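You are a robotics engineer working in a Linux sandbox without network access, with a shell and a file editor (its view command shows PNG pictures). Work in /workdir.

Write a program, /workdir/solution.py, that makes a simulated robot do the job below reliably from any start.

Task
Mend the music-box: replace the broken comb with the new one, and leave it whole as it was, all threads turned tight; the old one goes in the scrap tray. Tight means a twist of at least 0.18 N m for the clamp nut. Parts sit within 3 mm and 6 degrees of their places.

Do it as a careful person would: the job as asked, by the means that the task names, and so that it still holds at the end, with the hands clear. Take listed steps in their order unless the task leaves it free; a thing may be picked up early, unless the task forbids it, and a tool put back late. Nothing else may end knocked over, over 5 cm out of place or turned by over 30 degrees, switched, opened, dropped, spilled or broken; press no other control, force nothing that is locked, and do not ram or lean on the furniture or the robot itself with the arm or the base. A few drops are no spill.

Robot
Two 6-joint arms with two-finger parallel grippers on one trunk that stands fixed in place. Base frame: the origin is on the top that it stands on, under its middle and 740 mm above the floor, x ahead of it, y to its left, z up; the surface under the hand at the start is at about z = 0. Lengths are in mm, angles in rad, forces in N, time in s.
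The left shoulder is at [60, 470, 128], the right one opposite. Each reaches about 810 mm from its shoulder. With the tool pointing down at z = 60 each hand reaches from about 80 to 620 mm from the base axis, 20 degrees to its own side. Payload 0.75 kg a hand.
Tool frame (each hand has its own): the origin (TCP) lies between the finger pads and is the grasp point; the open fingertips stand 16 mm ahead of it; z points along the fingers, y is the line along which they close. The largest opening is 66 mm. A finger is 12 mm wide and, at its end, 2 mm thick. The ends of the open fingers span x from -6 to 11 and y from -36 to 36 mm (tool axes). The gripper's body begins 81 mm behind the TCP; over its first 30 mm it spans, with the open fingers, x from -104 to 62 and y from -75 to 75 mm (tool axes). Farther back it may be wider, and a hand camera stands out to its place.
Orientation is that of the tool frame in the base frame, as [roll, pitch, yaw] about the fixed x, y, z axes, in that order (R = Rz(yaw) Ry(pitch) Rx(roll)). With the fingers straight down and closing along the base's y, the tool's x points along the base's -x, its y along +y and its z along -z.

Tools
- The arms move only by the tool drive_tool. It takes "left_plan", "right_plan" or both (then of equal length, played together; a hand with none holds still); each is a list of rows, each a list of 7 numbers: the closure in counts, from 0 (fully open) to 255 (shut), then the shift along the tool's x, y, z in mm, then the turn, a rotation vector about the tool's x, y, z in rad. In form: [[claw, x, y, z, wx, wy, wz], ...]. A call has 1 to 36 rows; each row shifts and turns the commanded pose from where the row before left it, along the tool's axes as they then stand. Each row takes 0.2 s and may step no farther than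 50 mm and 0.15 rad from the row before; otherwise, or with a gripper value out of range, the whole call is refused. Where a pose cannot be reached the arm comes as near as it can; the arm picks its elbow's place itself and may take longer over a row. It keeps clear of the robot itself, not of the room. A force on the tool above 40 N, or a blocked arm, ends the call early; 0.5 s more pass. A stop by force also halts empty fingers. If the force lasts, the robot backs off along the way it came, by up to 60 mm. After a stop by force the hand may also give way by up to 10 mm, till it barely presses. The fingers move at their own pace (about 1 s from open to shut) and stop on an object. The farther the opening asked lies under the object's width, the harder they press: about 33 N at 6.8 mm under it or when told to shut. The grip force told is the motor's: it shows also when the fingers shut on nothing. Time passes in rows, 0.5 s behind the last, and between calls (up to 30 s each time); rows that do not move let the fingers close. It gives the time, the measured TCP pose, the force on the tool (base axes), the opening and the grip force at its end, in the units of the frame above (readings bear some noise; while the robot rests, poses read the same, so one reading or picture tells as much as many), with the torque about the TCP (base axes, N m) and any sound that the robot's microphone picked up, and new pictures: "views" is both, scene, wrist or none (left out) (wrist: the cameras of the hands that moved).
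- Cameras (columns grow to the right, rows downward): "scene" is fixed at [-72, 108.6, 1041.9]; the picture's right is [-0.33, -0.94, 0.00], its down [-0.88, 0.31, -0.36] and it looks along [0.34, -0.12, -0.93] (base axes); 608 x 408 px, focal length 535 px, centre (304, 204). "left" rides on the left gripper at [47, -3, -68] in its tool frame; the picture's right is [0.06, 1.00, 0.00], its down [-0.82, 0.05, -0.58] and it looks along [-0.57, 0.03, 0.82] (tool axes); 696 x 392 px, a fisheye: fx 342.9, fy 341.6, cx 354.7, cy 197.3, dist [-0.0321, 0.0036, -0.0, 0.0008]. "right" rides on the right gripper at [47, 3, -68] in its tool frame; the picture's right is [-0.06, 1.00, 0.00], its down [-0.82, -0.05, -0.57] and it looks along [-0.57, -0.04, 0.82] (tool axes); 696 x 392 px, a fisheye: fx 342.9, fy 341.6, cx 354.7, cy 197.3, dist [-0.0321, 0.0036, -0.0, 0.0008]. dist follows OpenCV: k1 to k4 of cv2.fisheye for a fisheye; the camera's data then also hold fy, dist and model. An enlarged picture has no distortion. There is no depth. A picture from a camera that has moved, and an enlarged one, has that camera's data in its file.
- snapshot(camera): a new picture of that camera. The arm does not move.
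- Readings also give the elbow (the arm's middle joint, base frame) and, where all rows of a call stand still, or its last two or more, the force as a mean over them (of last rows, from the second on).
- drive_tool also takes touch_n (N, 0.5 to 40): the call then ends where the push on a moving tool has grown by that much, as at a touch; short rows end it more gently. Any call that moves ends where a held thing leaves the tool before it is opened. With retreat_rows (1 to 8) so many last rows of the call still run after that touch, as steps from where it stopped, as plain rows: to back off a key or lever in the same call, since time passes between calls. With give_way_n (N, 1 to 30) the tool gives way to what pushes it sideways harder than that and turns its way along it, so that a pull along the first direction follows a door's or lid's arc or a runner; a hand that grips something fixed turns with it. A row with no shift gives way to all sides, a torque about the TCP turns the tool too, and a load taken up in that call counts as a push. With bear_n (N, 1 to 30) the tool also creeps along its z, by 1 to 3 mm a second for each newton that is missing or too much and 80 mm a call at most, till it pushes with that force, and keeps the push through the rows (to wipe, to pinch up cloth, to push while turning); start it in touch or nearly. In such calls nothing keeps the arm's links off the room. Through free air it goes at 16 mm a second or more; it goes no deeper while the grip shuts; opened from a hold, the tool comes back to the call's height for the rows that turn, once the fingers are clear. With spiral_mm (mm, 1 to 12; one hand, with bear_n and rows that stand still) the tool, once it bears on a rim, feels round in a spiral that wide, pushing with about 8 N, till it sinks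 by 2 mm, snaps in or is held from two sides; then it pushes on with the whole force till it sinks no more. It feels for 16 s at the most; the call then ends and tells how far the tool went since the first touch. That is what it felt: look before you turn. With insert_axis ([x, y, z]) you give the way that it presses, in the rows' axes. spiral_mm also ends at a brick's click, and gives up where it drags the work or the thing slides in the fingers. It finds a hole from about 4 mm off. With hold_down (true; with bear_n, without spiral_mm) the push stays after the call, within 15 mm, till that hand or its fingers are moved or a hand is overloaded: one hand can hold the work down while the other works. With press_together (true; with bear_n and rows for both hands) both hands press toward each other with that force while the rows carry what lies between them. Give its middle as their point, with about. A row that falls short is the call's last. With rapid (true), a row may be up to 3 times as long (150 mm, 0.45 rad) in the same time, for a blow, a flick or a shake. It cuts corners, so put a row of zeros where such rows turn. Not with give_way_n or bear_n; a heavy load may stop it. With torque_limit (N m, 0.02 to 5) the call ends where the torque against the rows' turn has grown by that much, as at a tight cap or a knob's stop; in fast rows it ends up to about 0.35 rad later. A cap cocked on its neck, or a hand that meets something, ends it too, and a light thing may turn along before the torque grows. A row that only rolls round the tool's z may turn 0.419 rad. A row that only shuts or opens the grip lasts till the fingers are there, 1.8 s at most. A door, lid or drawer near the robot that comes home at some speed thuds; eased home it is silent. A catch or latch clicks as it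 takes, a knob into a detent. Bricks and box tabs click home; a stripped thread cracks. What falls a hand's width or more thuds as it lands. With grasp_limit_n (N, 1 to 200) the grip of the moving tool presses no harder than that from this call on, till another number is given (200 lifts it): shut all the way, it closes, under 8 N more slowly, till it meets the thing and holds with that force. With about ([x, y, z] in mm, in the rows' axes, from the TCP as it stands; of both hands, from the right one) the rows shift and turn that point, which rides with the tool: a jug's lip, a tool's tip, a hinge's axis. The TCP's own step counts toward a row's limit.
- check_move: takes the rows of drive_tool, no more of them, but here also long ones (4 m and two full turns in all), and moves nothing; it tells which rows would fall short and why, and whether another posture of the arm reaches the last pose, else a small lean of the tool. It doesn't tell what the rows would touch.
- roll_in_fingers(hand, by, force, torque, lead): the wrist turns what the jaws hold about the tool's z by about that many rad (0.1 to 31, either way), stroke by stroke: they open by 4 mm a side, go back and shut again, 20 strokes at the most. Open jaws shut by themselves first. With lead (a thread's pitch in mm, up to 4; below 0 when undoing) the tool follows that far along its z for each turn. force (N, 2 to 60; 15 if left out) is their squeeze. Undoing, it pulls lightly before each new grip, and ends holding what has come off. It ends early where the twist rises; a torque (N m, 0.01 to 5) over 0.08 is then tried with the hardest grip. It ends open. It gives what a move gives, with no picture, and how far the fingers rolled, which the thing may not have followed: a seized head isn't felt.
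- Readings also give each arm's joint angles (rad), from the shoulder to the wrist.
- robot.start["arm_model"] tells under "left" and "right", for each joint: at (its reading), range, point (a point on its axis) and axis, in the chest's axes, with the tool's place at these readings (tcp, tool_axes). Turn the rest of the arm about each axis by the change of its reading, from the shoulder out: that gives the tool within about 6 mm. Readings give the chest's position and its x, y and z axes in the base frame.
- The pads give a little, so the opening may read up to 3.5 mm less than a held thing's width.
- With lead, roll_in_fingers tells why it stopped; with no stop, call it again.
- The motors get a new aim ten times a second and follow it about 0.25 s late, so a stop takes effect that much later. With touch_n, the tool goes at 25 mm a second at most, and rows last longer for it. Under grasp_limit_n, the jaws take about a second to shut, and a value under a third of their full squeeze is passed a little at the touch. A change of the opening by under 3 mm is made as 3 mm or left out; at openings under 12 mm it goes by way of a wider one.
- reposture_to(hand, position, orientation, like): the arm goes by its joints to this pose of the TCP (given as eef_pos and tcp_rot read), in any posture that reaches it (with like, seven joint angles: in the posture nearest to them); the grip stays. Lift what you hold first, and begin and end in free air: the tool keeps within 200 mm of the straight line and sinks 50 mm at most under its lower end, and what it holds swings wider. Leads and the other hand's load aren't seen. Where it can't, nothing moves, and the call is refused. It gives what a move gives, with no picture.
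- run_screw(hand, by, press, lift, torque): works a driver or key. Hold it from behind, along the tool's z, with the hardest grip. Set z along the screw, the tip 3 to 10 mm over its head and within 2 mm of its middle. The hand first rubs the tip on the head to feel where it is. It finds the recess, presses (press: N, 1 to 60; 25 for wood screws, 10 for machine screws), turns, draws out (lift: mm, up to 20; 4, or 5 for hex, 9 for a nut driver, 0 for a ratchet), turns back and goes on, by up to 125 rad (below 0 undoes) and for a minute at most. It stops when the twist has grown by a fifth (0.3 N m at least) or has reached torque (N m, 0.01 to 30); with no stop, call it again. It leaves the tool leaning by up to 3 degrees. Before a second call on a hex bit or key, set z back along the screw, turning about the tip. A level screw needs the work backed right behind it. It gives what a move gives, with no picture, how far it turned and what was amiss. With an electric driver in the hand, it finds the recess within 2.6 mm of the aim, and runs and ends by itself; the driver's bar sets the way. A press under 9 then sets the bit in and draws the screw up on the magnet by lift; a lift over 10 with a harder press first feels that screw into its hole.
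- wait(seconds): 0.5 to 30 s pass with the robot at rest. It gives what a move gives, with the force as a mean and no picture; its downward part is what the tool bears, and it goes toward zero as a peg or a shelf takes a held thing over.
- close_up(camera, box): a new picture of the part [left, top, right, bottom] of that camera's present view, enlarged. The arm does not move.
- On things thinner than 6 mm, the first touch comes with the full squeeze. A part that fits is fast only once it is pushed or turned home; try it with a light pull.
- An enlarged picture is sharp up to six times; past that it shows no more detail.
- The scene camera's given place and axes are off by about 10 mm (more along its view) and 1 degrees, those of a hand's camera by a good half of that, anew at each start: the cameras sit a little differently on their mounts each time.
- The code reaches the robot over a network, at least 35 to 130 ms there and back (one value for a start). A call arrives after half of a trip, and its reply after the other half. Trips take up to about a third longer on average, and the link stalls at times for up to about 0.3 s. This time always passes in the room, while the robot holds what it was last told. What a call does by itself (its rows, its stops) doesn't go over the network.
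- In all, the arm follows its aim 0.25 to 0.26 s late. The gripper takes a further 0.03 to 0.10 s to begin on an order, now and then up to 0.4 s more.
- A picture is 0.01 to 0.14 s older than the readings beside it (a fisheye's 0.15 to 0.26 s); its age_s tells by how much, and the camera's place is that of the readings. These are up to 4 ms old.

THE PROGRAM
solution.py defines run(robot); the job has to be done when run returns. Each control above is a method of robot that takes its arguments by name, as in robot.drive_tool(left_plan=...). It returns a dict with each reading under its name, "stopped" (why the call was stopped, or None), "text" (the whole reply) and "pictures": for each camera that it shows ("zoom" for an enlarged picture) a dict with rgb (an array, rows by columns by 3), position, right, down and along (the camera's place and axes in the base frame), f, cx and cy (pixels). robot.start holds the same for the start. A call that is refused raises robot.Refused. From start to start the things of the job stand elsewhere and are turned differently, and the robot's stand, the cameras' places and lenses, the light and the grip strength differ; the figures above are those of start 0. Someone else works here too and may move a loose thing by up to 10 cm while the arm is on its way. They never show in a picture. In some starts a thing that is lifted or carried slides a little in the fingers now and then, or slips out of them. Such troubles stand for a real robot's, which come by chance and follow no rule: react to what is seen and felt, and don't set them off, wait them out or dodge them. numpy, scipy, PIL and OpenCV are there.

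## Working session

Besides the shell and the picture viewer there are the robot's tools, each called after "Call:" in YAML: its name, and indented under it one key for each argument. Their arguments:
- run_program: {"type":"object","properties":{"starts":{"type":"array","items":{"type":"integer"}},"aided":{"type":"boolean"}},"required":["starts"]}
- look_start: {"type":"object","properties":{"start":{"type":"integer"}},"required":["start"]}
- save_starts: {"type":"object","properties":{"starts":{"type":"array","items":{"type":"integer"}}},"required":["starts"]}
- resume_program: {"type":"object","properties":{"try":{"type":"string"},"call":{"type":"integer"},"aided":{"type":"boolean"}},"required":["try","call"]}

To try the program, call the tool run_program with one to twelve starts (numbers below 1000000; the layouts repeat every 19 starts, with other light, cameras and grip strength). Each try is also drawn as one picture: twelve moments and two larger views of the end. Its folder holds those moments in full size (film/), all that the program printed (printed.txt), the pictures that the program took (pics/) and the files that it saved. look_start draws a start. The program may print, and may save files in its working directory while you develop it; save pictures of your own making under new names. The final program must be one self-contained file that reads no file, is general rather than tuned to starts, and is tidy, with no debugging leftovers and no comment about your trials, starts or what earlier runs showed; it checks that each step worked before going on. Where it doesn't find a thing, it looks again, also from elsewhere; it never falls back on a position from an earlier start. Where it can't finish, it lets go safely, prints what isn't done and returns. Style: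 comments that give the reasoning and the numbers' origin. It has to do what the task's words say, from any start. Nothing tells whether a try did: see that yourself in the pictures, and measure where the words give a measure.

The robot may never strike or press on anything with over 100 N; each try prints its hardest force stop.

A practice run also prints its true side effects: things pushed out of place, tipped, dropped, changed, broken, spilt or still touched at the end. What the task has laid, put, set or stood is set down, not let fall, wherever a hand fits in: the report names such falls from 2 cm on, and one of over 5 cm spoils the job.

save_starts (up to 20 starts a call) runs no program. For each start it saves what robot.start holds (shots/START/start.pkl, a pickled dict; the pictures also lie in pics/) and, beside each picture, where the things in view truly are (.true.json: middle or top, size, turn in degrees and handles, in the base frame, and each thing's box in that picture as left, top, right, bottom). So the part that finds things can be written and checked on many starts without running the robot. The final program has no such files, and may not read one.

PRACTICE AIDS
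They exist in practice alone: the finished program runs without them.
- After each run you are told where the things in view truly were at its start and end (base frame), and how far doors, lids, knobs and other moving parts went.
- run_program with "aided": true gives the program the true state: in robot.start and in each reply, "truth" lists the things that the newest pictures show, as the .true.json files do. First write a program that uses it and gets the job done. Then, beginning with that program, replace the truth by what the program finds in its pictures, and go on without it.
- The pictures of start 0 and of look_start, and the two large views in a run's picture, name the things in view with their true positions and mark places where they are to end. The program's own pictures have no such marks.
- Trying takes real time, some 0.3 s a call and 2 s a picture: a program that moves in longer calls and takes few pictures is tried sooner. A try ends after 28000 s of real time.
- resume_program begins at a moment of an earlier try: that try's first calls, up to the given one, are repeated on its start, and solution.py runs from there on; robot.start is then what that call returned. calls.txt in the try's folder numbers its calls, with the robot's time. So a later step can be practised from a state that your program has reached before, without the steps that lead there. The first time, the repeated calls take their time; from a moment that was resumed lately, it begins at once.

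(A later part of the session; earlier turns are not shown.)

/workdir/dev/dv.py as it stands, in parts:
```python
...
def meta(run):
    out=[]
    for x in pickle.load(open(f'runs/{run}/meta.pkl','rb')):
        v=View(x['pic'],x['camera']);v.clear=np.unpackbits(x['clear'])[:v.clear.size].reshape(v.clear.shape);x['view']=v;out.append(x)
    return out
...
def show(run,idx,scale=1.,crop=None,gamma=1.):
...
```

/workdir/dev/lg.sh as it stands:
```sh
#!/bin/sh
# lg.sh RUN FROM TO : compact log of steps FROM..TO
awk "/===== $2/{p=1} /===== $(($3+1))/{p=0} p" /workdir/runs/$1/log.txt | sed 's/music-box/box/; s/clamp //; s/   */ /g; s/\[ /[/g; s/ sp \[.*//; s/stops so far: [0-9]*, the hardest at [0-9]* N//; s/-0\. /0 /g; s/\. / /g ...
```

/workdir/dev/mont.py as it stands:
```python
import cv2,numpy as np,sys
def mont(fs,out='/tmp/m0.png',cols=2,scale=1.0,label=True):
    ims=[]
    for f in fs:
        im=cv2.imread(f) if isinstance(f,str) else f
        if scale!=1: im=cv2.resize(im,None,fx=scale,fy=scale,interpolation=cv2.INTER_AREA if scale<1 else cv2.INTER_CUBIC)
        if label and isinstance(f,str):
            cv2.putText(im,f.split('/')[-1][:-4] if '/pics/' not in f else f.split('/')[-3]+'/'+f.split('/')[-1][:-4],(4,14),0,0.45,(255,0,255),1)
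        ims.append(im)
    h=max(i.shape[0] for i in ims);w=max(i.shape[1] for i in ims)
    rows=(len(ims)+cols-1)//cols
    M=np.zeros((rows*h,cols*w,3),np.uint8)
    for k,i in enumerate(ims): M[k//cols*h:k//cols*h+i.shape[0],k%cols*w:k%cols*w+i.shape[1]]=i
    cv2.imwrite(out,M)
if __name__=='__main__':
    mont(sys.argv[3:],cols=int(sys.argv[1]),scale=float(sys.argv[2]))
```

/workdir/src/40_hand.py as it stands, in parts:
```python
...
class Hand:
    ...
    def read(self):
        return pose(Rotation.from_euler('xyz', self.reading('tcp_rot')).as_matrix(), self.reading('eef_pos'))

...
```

View /tmp/m0.png

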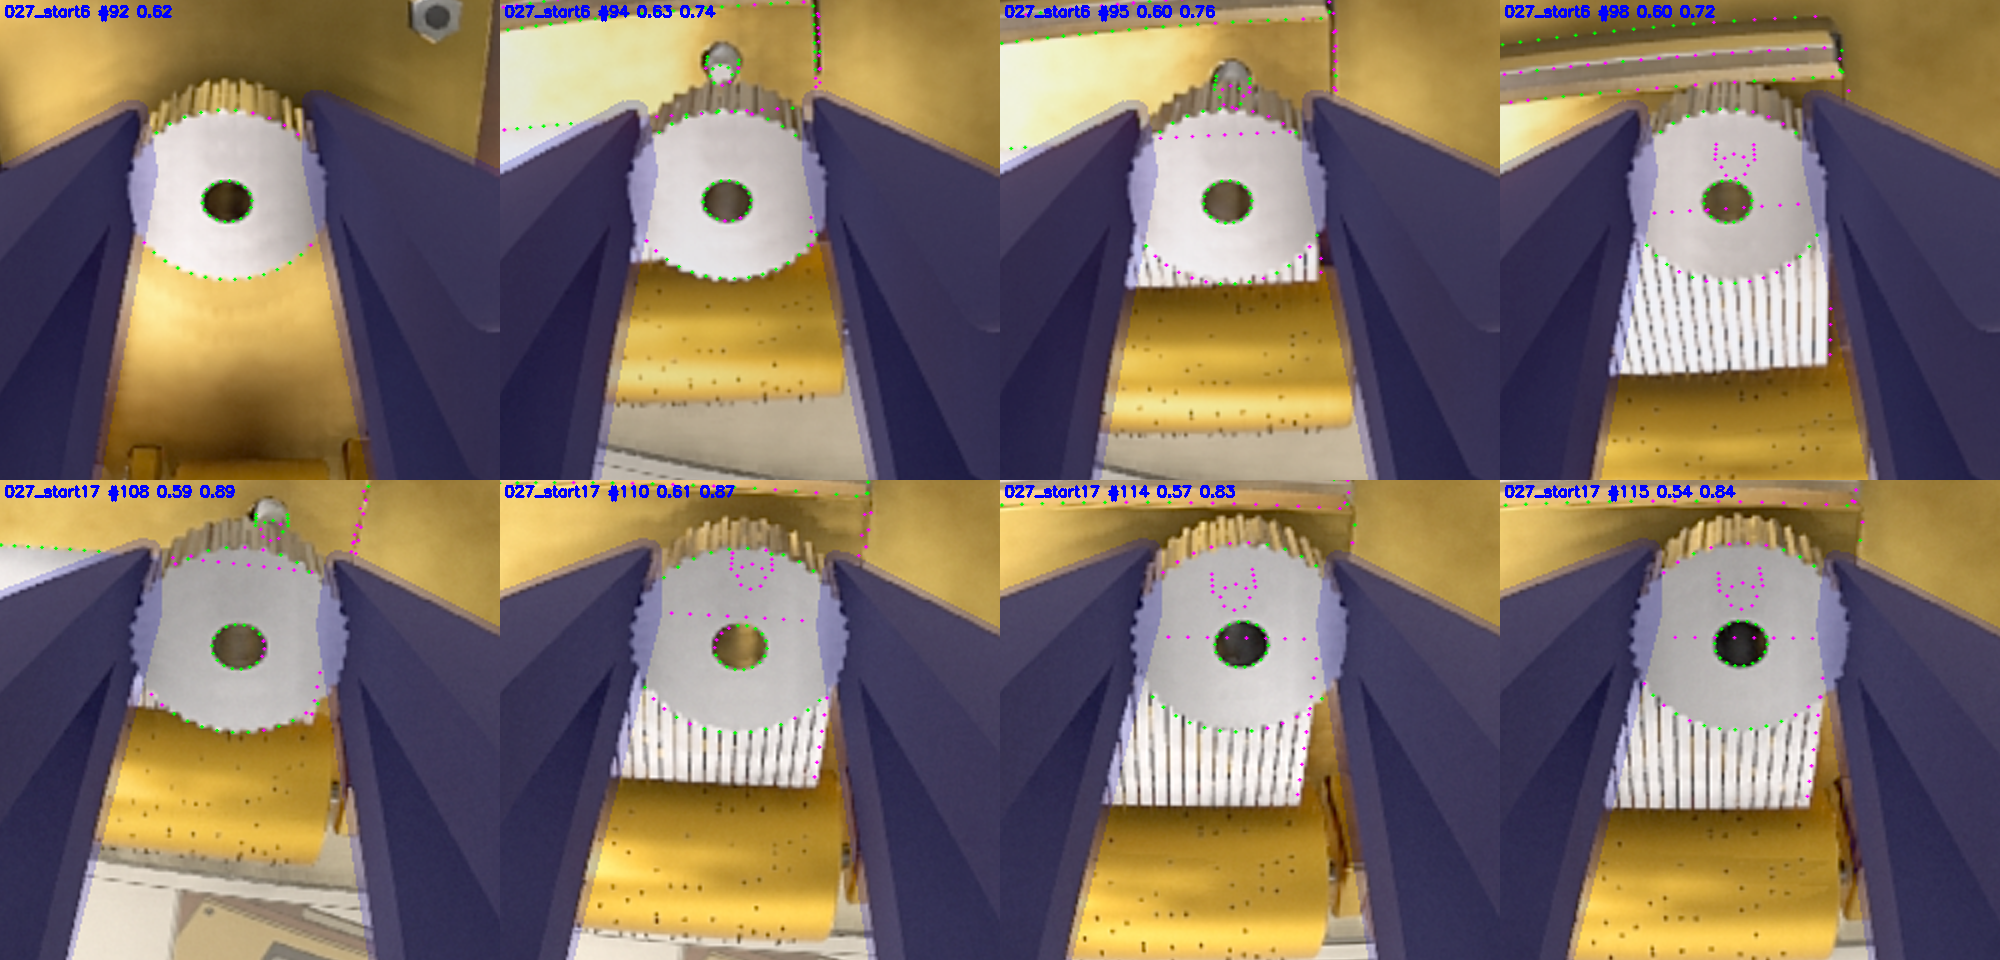

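```bash
cd /workdir && for s in 0 3 4 6 13 15 17; do echo "== $s"; dev/lg.sh 027_start$s 7 8 | awk '/held/{h=$0} /TOUCH/{print "   before:",hol; t=1} /holes/{hol=$0; if(t){print "   held:",h; print "   after:",$0}} /tool went/{print} /stroke/{if(t){print $0; r=1}; t=0} /regrip/{if(r)print; r=0} /Trouble/{print}' | sed 's/ T \[[^]]*\]//; s/holes [a-z]* nut//; s/#[0-9]* t=[0-9]* held . [a-z]* nut//' | head -24; done
```

```text
== 0
   before:   [0.2 -0.34 11.32] F [-0.6 -1.9 2.8] z 90.7
   held:   0.63 n=45 [1.3 0 0.4 0 0.2 0 ] gap 23.7
   after:   [0.05 1.05 5.49] F [0.4 -1.5 -2.5] z 85.6
 stroke right nut [-1.44 5.77 23.7 ] F [-0.7 -0.2 -4.3] z 85.7
 regrip right nut [0.48 0.67 0.66] F [0.9 0.8 0.6] z 85.6
   before:   [-0.54 0.22 11.81] F [-0.3 2.2 2.8] z 93.3
   held:   0.63 n=45 [1.7 -0.4 -1.6 -2.4 1.1 0 ] gap 23.9
   after:   [0.48 1.31 4.91] F [1.8 -7.1 1.6] z 87.0
 stroke left nut [-4.05 5.36 23.7 ] F [0.8 -0.8 -3.3] z 86.8
 regrip left nut [0.39 -1.55 -0.84] F [0.5 -0.6 -0.2] z 86.7
== 3
   before:   [0.76 -0.46 11.3 ] F [-1.6 -1.8 0.5] z 91.1
   held:   0.57 n=41 [-1.4 0.2 0.7 0.9 -2.7 0 ] gap 24.2
   after:   [0.04 -0.82 7.01] F [-0.5 -2.5 -2.5] z 86.8
 stroke right nut [-1.66 5.74 24.2 ] F [3.7 4.8 4.3] z 86.4
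 regrip right nut [0.41 0.03 -0.03] F [0.2 2 0.4] z 86.3
   before:   [0.44 -0.38 12 ] F [-0.2 -0.1 4.3] z 92.9
   held:   0.60 n=43 [1.1 0.3 -1.4 1.2 1.3 0 ] gap 23.6
   after:   [0.17 0.23 5.01] F [0.2 -3.2 -2.6] z 86.9
 stroke left nut [-1.46 5.77 23.6 ] F [0.3 1.3 -3.6] z 86.8
 regrip left nut [1.16 0.74 -0.49] F [-0.8 -1.1 -0.4] z 86.8
== 4
   before:   [-0.33 0.45 12.61] F [1.5 0.4 3.3] z 93.9
   held:   0.56 n=40 [0.7 0.2 -1.3 0.1 0.1 0 ] gap 23.5
   after:   [0.22 0.88 4.82] F [1.3 0.8 -3.3] z 86.6
 stroke right nut [-0.96 5.85 23.5 ] F [-1.1 -2.4 -3 ] z 86.5
 regrip right nut [0.52 0.94 -0.06] F [0.2 0.9 0.8] z 86.4
   before:   [-0.09 0.53 10.51] F [-4.6 -6.9 -0.5] z 92.9
   held:   0.60 n=43 [0 0.3 -1.7 0.7 3.6 0 ] gap 23.7
   after:   [-0.05 0.45 5.2 ] F [0.4 0.6 -1.5] z 87.4
 stroke left nut [-0.92 5.85 23.7 ] F [0.9 1.9 -1.4] z 87.6
 regrip left nut [0.39 0.57 -1.27] F [2.4 3.8 1.3] z 87.6
== 6
   before:   [-0.58 -0.18 10.69] F [0.8 -1.1 2.6] z 92.5
   held:   0.58 n=42 [0.1 0.2 -1 -0.1 0.1 0 ] gap 23.4
   after:   [0.6 -0.09 5.53] F [-3.2 -3.8 -2.4] z 87.1
 stroke right nut [-1.65 5.74 23.4 ] F [1.5 0.2 1.1] z 86.9
 regrip right nut [0.81 0.34 -0.54] F [1.2 3 -0.4] z 86.8
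   before:   [-0.81 0.33 11.86] F [1.2 1.5 2.2] z 93.6
   held:   0.60 n=43 [1.4 -0.1 -1.6 -1.3 5.8 -0.1] gap 23.4
   after:   [0.77 -0.9 6.89] F [-1.9 -3 -1 ] z 89.0
 stroke left nut [-1.51 5.76 23.4 ] F [-2 -3 -0.9] z 89.5
 regrip left nut [0.84 2.44 -3.38] F [-4 -8 -1.8] z 89.6
!!!! Trouble: the jaws shut to 13.6 mm on the left nut.
!!!! Trouble: the left nut is not where it was.
!!!! Trouble: the left nut is nowhere to be seen.
!!!! Trouble: the left nut is nowhere to be seen.
!!!! Trouble: the left nut is nowhere to be seen.
!!!! Trouble: the left nut is nowhere to be seen.
== 13
   before:   [-0.57 0.33 12.98] F [-0.2 -1.6 4.1] z 96.4
   held:   0.45 n=33 [2.4 0.2 -1.9 0.6 -0.4 0 ] gap 23.5
   after:   [-0.05 -1.47 7.86] F [-2.8 9.1 -3.2] z 90.3
 [511 drive_tool] the left tool went since the first touch: [0.5, -0.5, -0.5]
   held:   0.48 n=35 [2 0.2 -1.6 0.6 -0.4 0 ] gap 23.6
   after:   [0.42 -0.76 7.24] F [1.5 -4.8 11 ] z 89.3
   held:   0.47 n=34 [1.9 0.2 -1.4 0.6 -0.3 0 ] gap 23.6
   after:   [-0.41 -1.55 9.85] F [-1.1 0.8 -6 ] z 91.8
   held:   0.43 n=32 [2.3 0.3 -1.8 0.8 -0.5 0 ] gap 23.6
   after:   [-1.1 3 18.34] F [2.7 -6.8 0.8] z 100.6
   held:   0.53 n=39 [2.3 0.3 -1.8 0.8 -0.5 0 ] gap 23.6
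   after:   [0.43 0.45 14.72] F [-0.6 1.3 0.2] z 97.0
   before:   [0.43 0.45 14.72] F [-0.6 1.3 0.2] z 97.0
   held:   0.61 n=44 [2.4 0.7 -1.3 3.5 -2.9 0 ] gap 23.5
   after:   [0.01 0.08 14.54] F [2.5 -7.1 1.4] z 96.4
 [526 drive_tool] the left tool went since the first touch: [-0.8, 1.4, -2.0] | stopped in row 2 (left hand): it sank and bears again, or is held from two sides
   held:   0.54 n=39 [2.4 0.6 -1.4 3.4 -3.2 0 ] gap 23.6
   after:   [-0.42 -1.78 7.46] F [-2.2 6.1 -3 ] z 89.5
   held:   0.50 n=36 [2.6 0.7 -1.8 3.5 -3.2 0 ] gap 23.6
   after:   [-0.56 -1.68 13.39] F [0.1 0.1 -6.6] z 95.7
   held:   0.49 n=37 [2.4 0.7 -1.4 3.5 -3.1 0 ] gap 23.6
   after:   [1.08 2.91 24.67] F [2.1 -4.6 2.4] z 106.6
   held:   0.41 n=31 [2.5 0.7 -1.4 3.5 -3 0 ] gap 23.6
   after:   [-0.43 0.6 15.36] F [0.6 -2.5 3.5] z 97.2
== 15
   before:   [-0.14 -0.35 11.68] F [1.2 1.4 3.8] z 92.8
   held:   0.56 n=40 [0.3 0.3 -0.6 1.1 2.4 0 ] gap 23.6
   after:   [0.21 0.12 5.49] F [-1.4 -6.1 -3.3] z 86.6
 stroke right nut [-0.24 5.96 23.6 ] F [-3.5 -8 -3.4] z 86.7
 regrip right nut [0.74 -0.27 0.25] F [0.9 3.5 1.5] z 86.2
   before:   [-1.43 0.1 13.73] F [0.1 0.9 2.2] z 95.5
   held:   0.65 n=46 [2.2 -0.1 -0.5 0.5 -3 0 ] gap 23.8
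   after:   [0.36 -1 7.16] F [-2.5 -6.4 -3.1] z 88.2
 stroke left nut [-0.32 5.95 23.8 ] F [-1.6 -3.1 -3.1] z 88.0
 regrip left nut [2.2 0.27 -1.56] F [-1 -3.9 -0.2] z 88.0
== 17
   before:   [-0.64 -0.19 12.86] F [0.6 2.3 3.1] z 91.7
   held:   0.65 n=46 [-0.7 0 1.5 -0.1 0.2 0 ] gap 23.8
   after:   [0.07 -1.13 7.8 ] F [-3.3 -7.6 -3.1] z 86.8
 [441 drive_tool] the right tool went since the first touch: [1.1, -1.5, -2.3] | stopped in row 2 (right hand): it sank and bears again, or is held from two sid
   held:   0.63 n=45 [-0.9 0 1.7 -0.1 0.3 0 ] gap 23.8
   after:   [0.21 0.41 5.49] F [-0.6 -3 -1.1] z 84.3
 stroke right nut [-1.16 5.82 23.8 ] F [-0.2 -0.7 2.6] z 84.2
 regrip right nut [-1.28 0.29 1.91] F [-2 -4.5 -1.5] z 84.4
   before:   [0.49 0.45 11.31] F [1.9 -4.5 2.6] z 89.8
   held:   0.57 n=41 [-2.2 -0.6 3.4 -4.5 0.5 0 ] gap 24.1
   after:   [0.05 -0.94 8.2 ] F [2 -4.6 1.5] z 85.3
 [542 drive_tool] the left tool went since the first touch: [0.6, -0.1, -0.3]
   held:   0.54 n=39 [-1.6 -0.6 2.3 -4.5 0.4 0 ] gap 23.8
   after:   [0.89 0.26 6.08] F [-11.2 25.4 10.5] z 84.3
 stroke left nut [-3.5 5.44 24.1 ] F [-6.1 7.4 13.5] z 80.2
 regrip left nut [-4.87 5.35 7.74] F [-3.2 -0.2 4.3] z 78.2
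!!!! Trouble: the fingers have come off the left nut.
!!!! Trouble: the left nut is not where it was.
!!!! Trouble: the left nut is nowhere to be seen.
!!!! Trouble: the left nut is nowhere to be seen.
!!!! Trouble: the left nut is nowhere to be seen.
!!!! Trouble: the left nut is nowhere to be seen.
```

```bash
cd /workdir && dev/lg.sh 027_start1 5 5 | sed 's/ T \[[^]]*\]//' | head -75
```

```text
===== 5 fit the new comb
 #45 t=448 see r new comb 0.90 n=124 d [2 2.5 -0.4 -0.4 0.3 -0.4] tcp [64 -16.2 154.6]
 #46 t=451 see r new comb 0.84 n=105 d [1 3.1 0.2 -0.6 -0.1 -0.2] tcp [70.9 -17 60.8]
 #47 t=455 see r new comb 0.74 n=91 d [0.8 0.9 -1.1 -0.1 0.1 -0.2] tcp [67.3 -20.3 29.7]
 #48 t=458 see r new comb 0.75 n=91 d [0.1 0.5 0.1 0.1 -0.1 0.1] tcp [68.1 -21 19.9]
 nestle new comb [5.48 -0.03 -2.66 0.11 0.05 0.03] F [0.7 0 4.7] z 19.9
 #49 t=461 see r new comb 0.76 n=92 d [1.8 -0.4 -0.3 0 0 -0.6] tcp [62.8 -19.9 17.5]
 nestle new comb [0.07 -1.12 -0.45 0.17 -0.19 0.74] F [-3.3 -5.4 1.5] z 17.5
 #50 t=464 held r new comb 0.70 n=80 [0.1 0.2 -0.3 0.2 -0.3 1.4] gap 24.5
 #51 t=467 held r new comb 0.67 n=77 [0.2 0 -0.4 0.1 -0.4 1.4] gap 24.5
 #52 t=475 held r new comb 0.69 n=79 [0.3 -0.2 -0.4 -0.2 -0.8 1.3] gap 24.5
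 #52 t=475 see r box 0.86 n=87 d [-243.2 57 -1.3 3.7 -1.3 179.7] tcp [-124.1 22.1 119.2]
!!!! Trouble: the box is out of the right hand's reach.
 [292 drive_tool] stopped in row 27 (right hand): TOUCH; CP now lies on the row's line, as far along as the tool got
 set down new comb [0.5] F [-0.1 -0.5 -1.8] z 18.0
 #53 t=491 see r new comb 0.85 n=107 d [-0.2 -1.1 -1.1 0.8 2.7 -0.2] tcp [73.1 -18.1 45.2]
 #54 t=504 see l new comb 0.89 n=112 d [-9.2 -14.4 -0.3 -0.2 0 0.5] tcp [-75.4 -37 142.6]
 #55 t=508 see l new comb 0.84 n=107 d [0.5 0.2 -0.6 0 -0.1 -0.1] tcp [-65.4 -16 67.1]
 #56 t=512 see l new comb 0.71 n=67 d [0.2 0.3 0.6 -0.3 0.2 -0.1] tcp [-69.6 -24 19.7]
 #57 t=516 see l new comb 0.75 n=87 d [-0.3 -0.1 0.2 -0.2 0.1 0 ] tcp [-67.8 -21.5 34.8]
 #58 t=520 see l new comb 0.78 n=91 d [-0.2 0.1 0.5 -0.2 0.1 0.1] tcp [-67.1 -21 22.1]
 nestle new comb [4.63 0.05 -4.88 0.11 0.22 -0.17] F [-1.1 7.7 3.3] z 22.1
 #59 t=524 see l new comb 0.77 n=92 d [-1.2 -0.4 0.1 0.4 0.2 0.7] tcp [-61.9 -16.3 20.6]
 nestle new comb [-0.68 4.69 -3.62 -0.68 -0.23 -1.25] F [-3.8 21.1 0.5] z 20.6
 #60 t=527 see l new comb 0.74 n=89 d [-0.8 0 0 0.2 -0.1 0.1] tcp [-63.5 -17.2 16.8]
 nestle new comb [0.77 3.77 0.25 -0.86 -0.58 -0.66] F [3.7 -8.1 6.2] z 16.8
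 #61 t=530 see l new comb 0.74 n=71 d [-1 1 -0.2 0 0 -0.2] tcp [-63.8 -22.9 17 ]
 nestle new comb [1.15 -1.94 0.08 0.74 0.29 0.38] F [-2.4 21.7 -0.8] z 17.0
 #62 t=534 held l new comb 0.75 n=76 [1.2 -0.3 0.4 -0.1 0 -0.1] gap 24.5
 #63 t=539 held l new comb 0.75 n=76 [1.3 -0.3 0.3 -0.3 0 -0.1] gap 24.5
 [332 drive_tool] stopped in row 21 (left hand): the force on the tool passed its limit at 40 N (the readings are from after the stop); CP is now the measured o
!!!! Trouble: the left arm was stopped on its way.
 [333 drive_tool] stopped in row 4 (left hand): the held thing left the tool; CP is now the measured one
!!!! Trouble: the new comb has slipped out of the left hand.
 #64 t=553 see l box 0.61 n=248 d [236.3 -5.9 11.1 -2.5 -1.5 180 ] tcp [115.8 -10.5 209.9]
 #64 t=553 fallen l new comb 0.85 n=102 [254.1 -77.4 21.9 15.3 -6.7 -27.7]
 [340 drive_tool] left hand out of reach, approached as far as the arm can: row 3 (row 3: the arm is stretched; short by 5.0 mm and 0.017 rad)
 #65 t=559 see l box 0.64 n=329 d [1.2 -1.6 -0.3 0.7 0.3 0.2] tcp [144.7 -26.7 222.2]
 #65 t=559 part l new comb 0.86 n=93 [164.3 53.2 -20 15.1 11.3 89.9]
 [343 drive_tool] left hand out of reach, approached as far as the arm can: row 2 (row 2: joint 5 at its end (1 is at the shoulder); short by 6.0 mm and 0.035 r
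 #66 t=562 see l box 0.68 n=345 d [-0.1 -0.2 -0.1 0.2 0 0 ] tcp [144.8 -33.7 221.5]
 #66 t=562 part l new comb 0.84 n=89 [164.4 53.4 -20.7 14.9 10.8 89.9]
 [346 drive_tool] left hand out of reach, approached as far as the arm can: row 2 (row 2: the arm is stretched; short by 18.0 mm and 0.105 rad)
 #67 t=565 see l box 0.64 n=338 d [0.1 0 -0.3 -0.1 0 0.1] tcp [145.3 -35.8 221.1]
 #67 t=565 part l new comb 0.87 n=91 [164.3 53.5 -20.5 15.6 11.1 90 ]
 [349 drive_tool] left hand out of reach, approached as far as the arm can: row 2 (row 2: the arm is stretched; short by 19.0 mm and 0.105 rad)
 #68 t=568 see l box 0.64 n=334 d [0.2 0.1 0 0 0.1 0 ] tcp [145.2 -36.6 219.8]
 #68 t=568 part l new comb 0.85 n=88 [164.2 53.3 -20.6 15.3 11.6 90.1]
 [352 drive_tool] left hand out of reach, approached as far as the arm can: row 2 (row 2: the arm is stretched; short by 20.0 mm and 0.105 rad)
 #69 t=572 see l box 0.66 n=339 d [0.3 0.3 0.2 0 0 0 ] tcp [146.9 -37.9 213.2]
 #69 t=572 part l new comb 0.84 n=86 [164.3 53.5 -20.9 15.3 11.3 90.1]
 [355 drive_tool] left hand out of reach, approached as far as the arm can: row 2 (row 2: joint 5 at its end (1 is at the shoulder); short by 18.0 mm and 0.105 
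 #70 t=574 see l box 0.66 n=339 d [0 0.4 -0.2 -0.1 0 0 ] tcp [146.5 -38.3 219.1]
 #70 t=574 part l new comb 0.85 n=87 [164.3 53.4 -21 15.3 11.5 90 ]
 [358 drive_tool] left hand out of reach, approached as far as the arm can: row 2 (row 2: joint 5 at its end (1 is at the shoulder); short by 19.0 mm and 0.105 
 #71 t=576 see l box 0.65 n=338 d [-0.2 0.3 -0.1 -0.2 0.1 0 ] tcp [146.9 -39.7 218.9]
 #71 t=576 part l new comb 0.86 n=88 [164.4 53.4 -21.3 15.2 11.7 89.9]
 [361 drive_tool] left hand out of reach, approached as far as the arm can: row 2 (row 2: joint 5 at its end (1 is at the shoulder); short by 17.0 mm and 0.105 
 #72 t=580 see l box 0.67 n=347 d [0.1 0.2 0.2 0.1 -0.1 0.1] tcp [147.3 -40.8 218.5]
 #72 t=580 part l new comb 0.83 n=85 [164.3 53.1 -21.2 14.8 11.9 89.9]
 [364 drive_tool] left hand out of reach, approached as far as the arm can: row 2 (row 2: joint 5 at its end (1 is at the shoulder); short by 18.0 mm and 0.087 
 #73 t=582 see l box 0.66 n=343 d [0.7 0.6 -0.4 -0.1 0.1 0 ] tcp [148.9 -39.7 209.4]
 #73 t=582 part l new comb 0.87 n=87 [164.3 53.2 -20.9 15.5 12.1 89.9]
 [367 drive_tool] left hand out of reach, approached as far as the arm can: row 2 (row 2: joint 5 at its end (1 is at the shoulder); short by 19.0 mm and 0.087 
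 #74 t=585 see l box 0.63 n=328 d [-0.2 0.2 -0.2 -0.1 0.1 0 ] tcp [148.9 -41 213.8]
 #74 t=585 part l new comb 0.82 n=83 [164.2 53 -21.5 15 12.6 89.9]
 [370 drive_tool] left hand out of reach, approached as far as the arm can: row 2 (row 2: joint 5 at its end (1 is at the shoulder); short by 18.0 mm and 0.087 
 #75 t=588 see l box 0.72 n=344 d [-2.8 2.9 -9.5 -0.8 0.9 0 ] tcp [146.7 -39.7 206.4]
 #75 t=588 part l new comb 0.76 n=77 [158.1 52.3 -24.3 20 14.6 89.5]
 [373 drive_tool] left hand out of reach, approached as far as the arm can: row 2 (row 2: joint 5 at its end (1 is at the shoulder); short by 21.0 mm and 0.122 
 #76 t=591 see l box 0.77 n=401 d [0.2 0.4 0.1 -0.1 0 -0.1] tcp [147 -40.5 205.3]
 #76 t=591 part l new comb 0.78 n=79 [157.9 52.5 -26.8 19.1 15.5 89.7]
 [376 drive_tool] left hand out of reach, approached as far as the arm can: row 2 (row 2: joint 5 at its end (1 is at the shoulder); short by 22.0 mm and 0.105 
!!!! Trouble: the left hand does not get to the new comb.
 [378 drive_tool] left hand out of reach, approached as far as the arm can: row 2 (row 2: joint 5 at its end (1 is at the shoulder); short by 19.0 mm and 0.105 
```

```bash
cd /workdir && cat dev/plan.py; python dev/plan.py
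```

```text
exec(open('dev/dv.py').read())
import time
Job.note=lambda *a:None
class R:
    def __init__(s,k): s.start=pickle.load(open(f'/workdir/shots/{k}/start.pkl','rb'))
for k in range(19):
    r=R(k);w=Job(r);T={}
    for f in glob.glob(f'shots/{k}/pics/*.true.json'):
        d=json.load(open(f));d=d if isinstance(d,list) else d.get('things',d)
        for t in d: T.setdefault(t['name'],[t])
    if not all(n in T for n in('musical box','scrap tray','new comb')): print(k,'missing',list(T));continue
    w.box.place=true_place(T,'musical box');w.tray.place=true_place(T,'scrap tray');w.new.place=true_place(T,'new comb')
    o=[];t0=time.time()
    def S(h,g,*P): return f"{h.side[0]}{max(h.strain(p@g) for p in P):.2f}"
    try:
        for n in w.nuts: h,g=w.way_to_nut(n);o.append(S(h,g,n.place,w.box.place@n.rest));n.local=n.rest
        spot,h,g=w.free_spot(w.bar,w.ways(w.bar,[w.bar.place]),[w.box.place@BAR_SEAT]);o.append(f"bar {S(h,g,w.bar.place,spot)} d{np.linalg.norm((spot-w.bar.place)[:2,3]):.0f}");w.bar.give(None,spot)
        for part,places in((w.old,[w.tray.place@flat(0,0,t,4) for t in(0,math.pi)]),(w.new,[w.box.place@COMB_SEAT])):
            op=lambda:[(*way,p) for p in places for way in w.ways(part,[part.place,p])]
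            if not op():
                spot,h,g=w.free_spot(part,w.ways(part,[part.place]),places);o.append(f"RELAY {S(h,g,part.place,spot)} {spot[:2,3]} {wrap(heading_of(spot)-heading_of(part.place))*57:.0f}");part.give(None,spot)
            h,g,p=min(op(),key=lambda o:max(o[0].strain(o[2]@o[1]),o[0].strain(part.place@o[1])));o.append(part.name[:3]+' '+S(h,g,part.place,p));part.give(None,p)
    except Trouble as e: o.append(str(e))
    print(k,' | '.join(o),f'{time.time()-t0:.1f}s')
0 l0.85 | r0.74 | bar r0.76 d157 | bro l0.80 | new r0.71 0.2s
1 l0.71 | l0.83 | bar l0.72 d111 | bro l0.70 | new r0.96 0.1s
2 l0.62 | l0.85 | bar r0.97 d258 | bro l0.70 | new r0.90 0.4s
3 r0.71 | r0.57 | bar r0.60 d93 | RELAY r0.92 [130.  80.] -159 | bro l0.63 | new r0.74 1.5s
4 r0.90 | r0.68 | bar r0.71 d134 | bro l0.95 | new r0.77 0.2s
5 l0.87 | r0.78 | bar r0.80 d137 | bro l0.94 | new r0.74 0.2s
6 r0.84 | r0.69 | bar r0.70 d112 | bro l0.96 | new r0.85 0.2s
7 l0.77 | r0.85 | bar l0.79 d141 | bro l0.74 | new r0.81 0.2s
8 l0.83 | r0.81 | bar l0.85 d190 | bro l0.78 | new r0.76 0.3s
9 r0.85 | r0.75 | bar r0.76 d121 | bro l0.91 | new r0.93 0.2s
10 l0.86 | r0.81 | bar l0.88 d137 | bro l0.83 | new r0.92 0.2s
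11 l0.86 | r0.87 | bar r0.87 d118 | bro l0.82 | new r0.85 0.2s
12 l0.87 | r0.74 | bar l0.88 d173 | bro l0.84 | new r0.75 0.2s
13 l0.85 | r0.79 | bar l0.86 d157 | bro l0.82 | new r0.75 0.2s
14 r0.77 | r0.60 | bar r0.70 d138 | bro l0.95 | new r0.89 0.2s
15 r0.91 | r0.74 | bar l0.94 d159 | bro l0.90 | new r1.00 0.2s
16 l0.82 | r0.78 | bar r0.79 d149 | bro l0.78 | new r0.90 0.2s
17 l0.82 | r0.79 | bar r0.81 d197 | bro l0.78 | RELAY r0.74 [ 250. -280.] -60 | new r0.75 0.4s
18 l0.96 | r0.82 | bar r0.83 d113 | bro l0.92 | new r0.78 0.1s
```

```bash
cd /workdir && dev/lg.sh 027_start2 4 4 | sed 's/ T \[[^]]*\]//; s/broken //' | cut -c1-130 | grep -v "out of reach" | head -120
```

```text
===== 4 put the comb in the scrap tray
 #30 t=356 see l box 0.86 n=424 d [2.1 -4.5 2.9 0.2 -0.3 -1 ] tcp [-118.5 -40.7 204.1]
 #30 t=356 part l comb 0.81 n=76 [0 -0.3 0.4 1 0 -0.3]
 #31 t=360 see l box 0.83 n=315 d [1.4 -0.7 -2.3 -0.6 -0.2 -1 ] tcp [-65.9 -34.6 102.8]
 #31 t=360 part l comb 0.76 n=70 [0 -0.4 0.2 0.6 0 -0.2]
 #32 t=365 see l box 0.71 n=265 d [0.3 -0.3 0 -0.2 0.1 -0.4] tcp [-68.1 -36.8 72.3]
 #32 t=365 part l comb 0.74 n=65 [0 -0.4 0.1 -0.1 -0.1 -0.2]
 #33 t=368 see l box 0.79 n=211 d [0.6 -0.1 -0.2 -0.1 -0.1 -0.1] tcp [-67.7 -35.7 62.6]
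 #33 t=368 part l comb 0.81 n=70 [0 -0.4 0 -0.5 -0.1 -0.2]
 nestle comb [5 0.51 -3.43 -0.38 0.14 0.02] F [1.6 -1 5 ] z 62.6
 #34 t=371 see l box 0.71 n=174 d [0.1 0 0 -0.1 0.2 0 ] tcp [-61.4 -36.1 59.7]
 #34 t=371 part l comb 0.78 n=68 [0 -0.5 0.3 -1.6 0.7 -0.5]
 nestle comb [-1.44 -0.07 -0.81 0.2 0.07 -0.94] F [-4 13.1 4.5] z 59.7
 #35 t=374 held l comb 0.71 n=81 [-0.4 -0.2 -0.6 0.2 -0.3 -1.8] gap 25.0
 #36 t=378 held l comb 0.63 n=72 [0.7 0.7 -2.8 2.8 1.7 -0.5] gap 25.0
 [234 drive_tool] stopped in row 5 (left hand): the held thing left the tool; CP is now the measured one
!!!! Trouble: the comb has slipped out of the left hand.
 #37 t=385 see l box 0.47 n=62 d [17.4 5.1 -4 2.1 -0.7 1.5] tcp [-54.6 7.4 195.7]
 #37 t=385 fallen l comb 0.61 n=61 [172.2 121 5.4 -0.9 4.2 -88.5]
 #38 t=391 see l comb 0.48 n=67 d [1.1 -6 -0.4 -1.5 0.1 -1.4] tcp [-60.5 -26 155.1]
 #39 t=394 see l comb 0.26 n=36 d [-9.1 -5.3 -2.9 -0.3 0.6 -0.9] tcp [-75.1 -26.1 62.7]
 #40 t=397 see l comb 0.44 n=69 d [2.1 2.8 0.5 0.6 -0.8 0.7] tcp [-25.4 0.7 187.8]
 #41 t=401 see l comb 0.39 n=52 d [-9.2 -7.1 0.5 -0.3 -0.8 -1.5] tcp [-71.6 -25 67.3]
 #42 t=404 see l comb 0.42 n=67 d [-0.1 0.1 -0.5 0 0.2 0.2] tcp [-26.8 -2.3 196.1]
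 #43 t=408 see l comb 0.44 n=56 d [-10.6 -7.8 -8.2 0.2 0.2 -1.7] tcp [-74.9 -25.3 58.3]
 #44 t=411 see l comb 0.44 n=69 d [0.2 -0.1 -0.3 -0.1 -0.1 -0.1] tcp [-27.7 -3.3 193.8]
 #45 t=414 see l comb 0.36 n=47 d [-8 -6.9 0.2 -0.3 0.3 -1.8] tcp [-71.8 -25.9 66.6]
 #46 t=418 see l comb 0.42 n=67 d [-0.2 0.1 0.3 0.1 0 0 ] tcp [-27 -3.2 196.5]
 #47 t=421 see l comb 0.28 n=40 d [-3.2 10.1 -7.4 1.1 1.1 -1.9] tcp [-69.5 -8.1 59.3]
 #48 t=424 see l comb 0.46 n=72 d [0 0 0 0 -0.1 0 ] tcp [-25.8 -2.5 195.8]
 #49 t=428 see l comb 0.27 n=38 d [-2.6 10.4 -8.4 0.6 0.6 -1.7] tcp [-65.4 -8.2 58.2]
 #50 t=431 see l comb 0.45 n=70 d [-0.1 0.1 -0.2 0 0.1 -0.1] tcp [-28 -1.7 194.3]
 #51 t=435 see l comb 0.42 n=53 d [-11 -8.1 -7.9 0.6 0.3 -1.8] tcp [-75.9 -26.2 58.5]
 #52 t=438 see l comb 0.42 n=67 d [0 0.1 0.1 0 -0.1 0 ] tcp [-27.2 0 195.5]
 #53 t=441 see l comb 0.27 n=39 d [-9.8 11.1 2.5 0.9 -1.5 -1.3] tcp [-74.3 -9.5 68.6]
 #54 t=445 see l comb 0.45 n=71 d [0 -0.1 -0.2 -0.1 0 -0.3] tcp [-26.4 -3.6 195 ]
 #55 t=448 see l comb 0.33 n=45 d [-9.5 -7.9 3.5 0.1 0 -1.4] tcp [-72.9 -26.5 69.3]
 #56 t=452 see l comb 0.42 n=67 d [-0.1 0.2 -0.1 0.1 0 0.3] tcp [-26.8 -0.4 194.9]
 #57 t=455 see l comb 0.34 n=45 d [-9.3 -8.4 0.6 0.2 -0.4 -1.6] tcp [-74.6 -27.7 66.5]
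 #58 t=458 see l comb 0.42 n=66 d [0.1 0 0 0 -0.1 0 ] tcp [-25.5 -0.5 195.5]
 #59 t=462 see l comb 0.27 n=39 d [-10.1 11 3 1.4 -1.4 -1.2] tcp [-75.5 -8.3 70.3]
 #60 t=465 see l comb 0.44 n=69 d [-0.3 -0.1 0.4 -0.1 0.1 0 ] tcp [-29.5 -2.5 194.4]
!!!! Trouble: the left hand does not get to the comb.
 #61 t=473 see l comb 0.46 n=65 d [-4.9 -2.7 0.7 -0.4 0.7 -0.7] tcp [-67.3 -23.6 149.7]
 #62 t=476 see l comb 0.31 n=43 d [-4.4 -4.3 -2.9 -0.7 0.6 -1 ] tcp [-67.8 -25.4 68.2]
 #63 t=480 see l comb 0.36 n=51 d [3.8 2.9 -1.1 0.7 -1.2 0.8] tcp [-23.9 2.9 194.4]
 #64 t=483 see l comb 0.58 n=50 d [-48.7 -90.9 -3.1 -0.1 0.1 0.4] tcp [-139.5 -87 195.5]
 #65 t=487 see l comb 0.25 n=36 d [-5.5 7.7 -11.5 0.3 0.9 -2 ] tcp [-67.8 -20.4 61.7]
 [327 drive_tool] stopped in row 2 (left hand): the held thing left the tool; CP is now the measured one
!!!! Trouble: the left arm was stopped on its way.
 #66 t=492 see l comb 0.36 n=56 d [7.4 7.8 -1.7 1.3 -0.4 -0.7] tcp [-56.2 -13.5 145.5]
 #67 t=495 see l comb 0.27 n=39 d [3.8 4.3 2.9 0.8 -1.5 -0.6] tcp [-21.7 3 205.9]
 #68 t=498 see l comb 0.18 n=30 d [5.8 3.8 -1.9 1.2 -0.5 0.2] tcp [-87 7.1 193.6]
 #69 t=502 see l comb 0.13 n=13 d [10.9 2.9 2.5 0.6 -2.3 -0.8] tcp [53.9 2.3 208.6]
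 #70 t=505 see l comb 0.66 n=57 d [57.9 89.2 -38 0.5 0.4 0.2] tcp [32 20.2 157.7]
 #71 t=508 see l comb 0.66 n=85 d [0.1 -3.5 -1 1 -1.3 -1.3] tcp [-67.2 -27.2 69 ]
 #72 t=513 see l comb 0.66 n=80 d [0.6 -1.5 -1.4 0.3 0.1 -0.3] tcp [-67.3 -21.1 28.9]
 #73 t=516 see l comb 0.63 n=78 d [0.2 -0.3 0.2 0.5 0.2 0 ] tcp [-67.4 -19.9 20.1]
 nestle comb [4.8 1.13 -2.89 -0.61 0.01 -0.19] F [1.9 -1.6 4.3] z 20.1
 #74 t=520 see l comb 0.68 n=82 d [-0.4 -0.1 -0.2 0 -0.2 0.1] tcp [-61.3 -20.8 17.9]
 nestle comb [-1.41 0.22 -0.91 -0.07 -0.28 -0.04] F [-1.8 7.3 1.1] z 17.9
 #75 t=522 held l comb 0.70 n=79 [-1.3 0 -1.1 0.2 -0.3 -0.3] gap 25.6
 #76 t=526 held l comb 0.56 n=66 [-1.5 0.1 -0.7 1.1 1 0.3] gap 25.6
 [362 drive_tool] stopped in row 10 (left hand): TOUCH; CP now lies on the row's line, as far along as the tool got
 [363 drive_tool] stopped in row 6 (left hand): TOUCH; CP now lies on the row's line, as far along as the tool got
 [364 drive_tool] stopped in row 5 (left hand): TOUCH; CP now lies on the row's line, as far along as the tool got
 set down comb [8.89] F [-2.2 1.7 -2 ] z 26.6
!!!! Trouble: the comb does not hang well in the fingers.
 #77 t=541 see l comb 0.73 n=104 d [0.3 1.4 5 0.1 1.3 2.1] tcp [-61.3 -19.7 157 ]
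 #78 t=544 see l comb 0.71 n=92 d [-0.7 -0.9 -0.9 0 -0.4 -1 ] tcp [-66.3 -19.6 68 ]
 #79 t=549 see l comb 0.64 n=79 d [-0.1 0.1 -0.2 -0.2 0.2 -0.5] tcp [-68.8 -21.2 30.8]
 #80 t=552 see l comb 0.65 n=80 d [0 -0.2 -0.5 -0.2 0.2 -0.2] tcp [-67.1 -20.9 20.5]
 nestle comb [4.5 0.14 -3.37 0.23 -0.14 0.15] F [1.4 -1.3 5.2] z 20.5
 #81 t=555 see l comb 0.64 n=80 d [-0.4 -0.3 -0.3 0 -0.3 0.2] tcp [-63.8 -19.4 17.8]
 nestle comb [1.08 1.65 -0.75 -0.45 -0.05 -0.96] F [-4.7 13.8 5.1] z 17.8
 #82 t=558 see l comb 0.60 n=75 d [0.1 0.1 -0.2 0 0 0 ] tcp [-63.7 -19.5 17.9]
 nestle comb [0.99 1.48 -0.85 0.04 0.45 -0.99] F [-3.2 14.6 7.9] z 17.9
 #83 t=561 see l comb 0.60 n=75 d [0 0 -0.1 -0.1 0 0.1] tcp [-63.4 -19.4 17.8]
 nestle comb [0.77 1.61 -0.73 0.27 0.59 -1.28] F [-4.5 23.5 16.6] z 17.8
 #84 t=566 held l comb 0.74 n=83 [1.3 0.1 -0.2 -0.1 0.1 -1.4] gap 24.3
 #85 t=570 held l comb 0.75 n=84 [1.8 0.3 -0.5 0.3 -1.2 -0.6] gap 24.3
 [400 drive_tool] stopped in row 5 (left hand): the held thing left the tool; CP is now the measured one
!!!! Trouble: the comb has slipped out of the left hand.
 #86 t=579 see l box 0.23 n=64 d [-3.5 7 -0.3 0.7 -1.5 0.1] tcp [-42.3 -25.6 205.6]
 #86 t=579 fallen l comb 0.72 n=91 [179.8 127.4 2.9 -1.5 1.3 -86.9]
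 #87 t=584 see l comb 0.78 n=108 d [-0.4 -4.5 -3.2 1.9 -0.1 -0.5] tcp [-60.5 -23.5 149.2]
 #88 t=586 see l comb 0.70 n=89 d [-0.1 1.5 -1.4 0.5 0.1 -1.1] tcp [-67.5 -20.3 62 ]
 #89 t=590 see l comb 0.68 n=85 d [-0.2 0.7 -0.3 0.1 0 -0.4] tcp [-68.6 -18.9 32.3]
 #90 t=594 see l comb 0.66 n=82 d [-0.1 0 -0.1 -0.1 0.1 0.1] tcp [-68.1 -19.5 32 ]
 #91 t=598 see l comb 0.67 n=82 d [-0.1 -0.1 0 0 0 0.1] tcp [-67.6 -21.1 31.8]
 #92 t=602 see l comb 0.67 n=82 d [0 0.5 -0.2 -0.1 0 -0.2] tcp [-67.1 -20.8 20.6]
 nestle comb [4.52 0.22 -3.41 0.45 0.14 0.09] F [0.1 -0.8 4.8] z 20.6
 #93 t=605 see l comb 0.66 n=81 d [-0.3 -0.6 0.1 0.1 -0.2 0.2] tcp [-63.1 -19.4 17.8]
 nestle comb [0.41 1.55 -0.81 -0.64 -0.23 -0.83] F [-2.5 10.9 1 ] z 17.8
 #94 t=608 held l comb 0.73 n=82 [0.7 0.3 -0.5 0.2 0.1 -1 ] gap 24.3
 #95 t=611 held l comb 0.73 n=81 [0.8 0.2 -0.5 -0.9 -0.1 -1 ] gap 24.3
 #96 t=619 held l comb 0.80 n=89 [0.9 0.2 -0.2 -0.8 -0.9 -0.8] gap 24.3
 #96 t=619 see l scrap tray 0.36 n=22 d [-5.8 12.9 4.6 0.4 0.2 -0.7] tcp [90.2 33.9 87.8]
 #97 t=624 held l comb 0.81 n=90 [1 0.1 -0.2 -0.4 -1.1 -0.8] gap 24.3
 #97 t=624 see l scrap tray 0.25 n=15 d [0 -4.2 1.2 -0.9 0 0.2] tcp [27 -4.6 198.4]
 #98 t=627 held l comb 0.79 n=88 [1 0 -0.2 -0.5 -1.3 -0.9] gap 24.3
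 #98 t=627 see l scrap tray 0.47 n=29 d [-2 9 3.3 2.1 0.6 -0.1] tcp [90.1 -10 205.5]
 #99 t=631 held l comb 0.81 n=90 [0.9 0 -0.1 -0.3 -1.6 -0.9] gap 24.3
 #99 t=631 see l scrap tray 0.40 n=25 d [0.8 1.9 0.6 0.2 0.3 -1.3] tcp [57.8 14.6 90.1]
 #100 t=635 held l comb 0.76 n=85 [1 0.1 -0.1 0 -1.8 -0.8] gap 24.3
 #100 t=635 see l scrap tray 0.37 n=22 d [-0.4 2.2 0.9 0.3 0.2 -0.4] tcp [55.9 17.6 59.3]
 #101 t=639 held l comb 0.83 n=92 [1.1 0 -0.2 -0.5 -1.9 -0.8] gap 24.3
 #101 t=639 see l scrap tray 0.28 n=17 d [0 -1.5 -0.4 -0.3 -0.1 1.1] tcp [25 -1.6 192.2]
 #102 t=643 held l comb 0.82 n=91 [1.1 0.1 -0.1 0 -2.2 -0.8] gap 24.3
 #102 t=643 see l scrap tray 0.48 n=29 d [0.2 -0.4 -0.2 0 -0.1 1.2] tcp [91.5 -22 198.8]
 #103 t=647 held l comb 0.78 n=87 [1.1 0.2 -0.1 -0.2 -2.5 -0.6] gap 24.3
 #103 t=647 see l scrap tray 0.40 n=25 d [0.6 1.3 0.4 0.1 0 -1.2] tcp [57.4 12 91.2]
 #104 t=651 held l comb 0.78 n=87 [1 0.1 0.1 0.1 -2.7 -0.7] gap 24.3
 #104 t=651 see l scrap tray 0.40 n=23 d [0.4 1.6 0.6 0.2 0.1 -0.4] tcp [57.6 19.7 60.3]
 #105 t=655 held l comb 0.80 n=89 [1.2 0.1 -0.2 -0.6 -2.8 -0.6] gap 24.3
 #105 t=655 see l scrap tray 0.26 n=16 d [0 -1.8 -0.5 -0.4 -0.1 1 ] tcp [24.9 -2.1 190.7]
 #106 t=658 held l comb 0.81 n=90 [1.2 0.1 -0.1 0 -3.1 -0.6] gap 24.3
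 #106 t=658 see l scrap tray 0.51 n=31 d [0.5 -0.9 -0.4 -0.1 0 1.1] tcp [91.9 -22.3 200.4]
 #107 t=663 held l comb 0.82 n=91 [1.2 0 0 0 -3.3 -0.7] gap 24.3
 #107 t=663 see l scrap tray 0.39 n=25 d [0.3 1.5 0.5 0.2 0.1 -1 ] tcp [56.2 13.8 90.2]
```

```bash
cd /workdir && cat > /tmp/a.py <<'E'
exec(open('dev/dv.py').read())
ims=show('027_start2',[35,36,37,65,66,76,85,86,96,98],1,None,.8)+show('027_start1',[52,64],1,None,.8)
mont(ims,cols=3,scale=.95)
for x in [meta('027_start2')[i] for i in (35,36,37,65,66,76,85,86)]:
    print([(t['name'],t['centre'],t['yaw'],t['tilt']) for t in x['truth'] if 'broken' in t['name'] or 'box' in t['name']])
E
python /tmp/a.py
```

```text
[('musical box', [206.0, 98.0, 40.0], -89.0, 0), ('broken comb', [191.0, 96.0, 47.0], -90.0, 0)]
[('musical box', [206.0, 98.0, 40.0], -89.0, 0), ('broken comb', [191.0, 97.0, 52.0], -90.0, 4)]
[('musical box', [196.0, 119.0, 40.0], -89.0, 0), ('broken comb', [182.0, 120.0, 47.0], -89.0, 0)]
[('musical box', [196.0, 119.0, 40.0], -89.0, 0), ('broken comb', [182.0, 118.0, 47.0], -89.0, 0)]
[('musical box', [196.0, 119.0, 40.0], -89.0, 0), ('broken comb', [182.0, 118.0, 47.0], -89.0, 0)]
[('musical box', [196.0, 119.0, 40.0], -89.0, 0), ('broken comb', [181.0, 119.0, 53.0], -89.0, 5)]
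[('musical box', [197.0, 119.0, 40.0], -89.0, 0), ('broken comb', [182.0, 118.0, 49.0], -90.0, 2)]
[('musical box', [194.0, 117.0, 43.0], -87.0, 2), ('broken comb', [179.0, 117.0, 51.0], -87.0, 2)]
```

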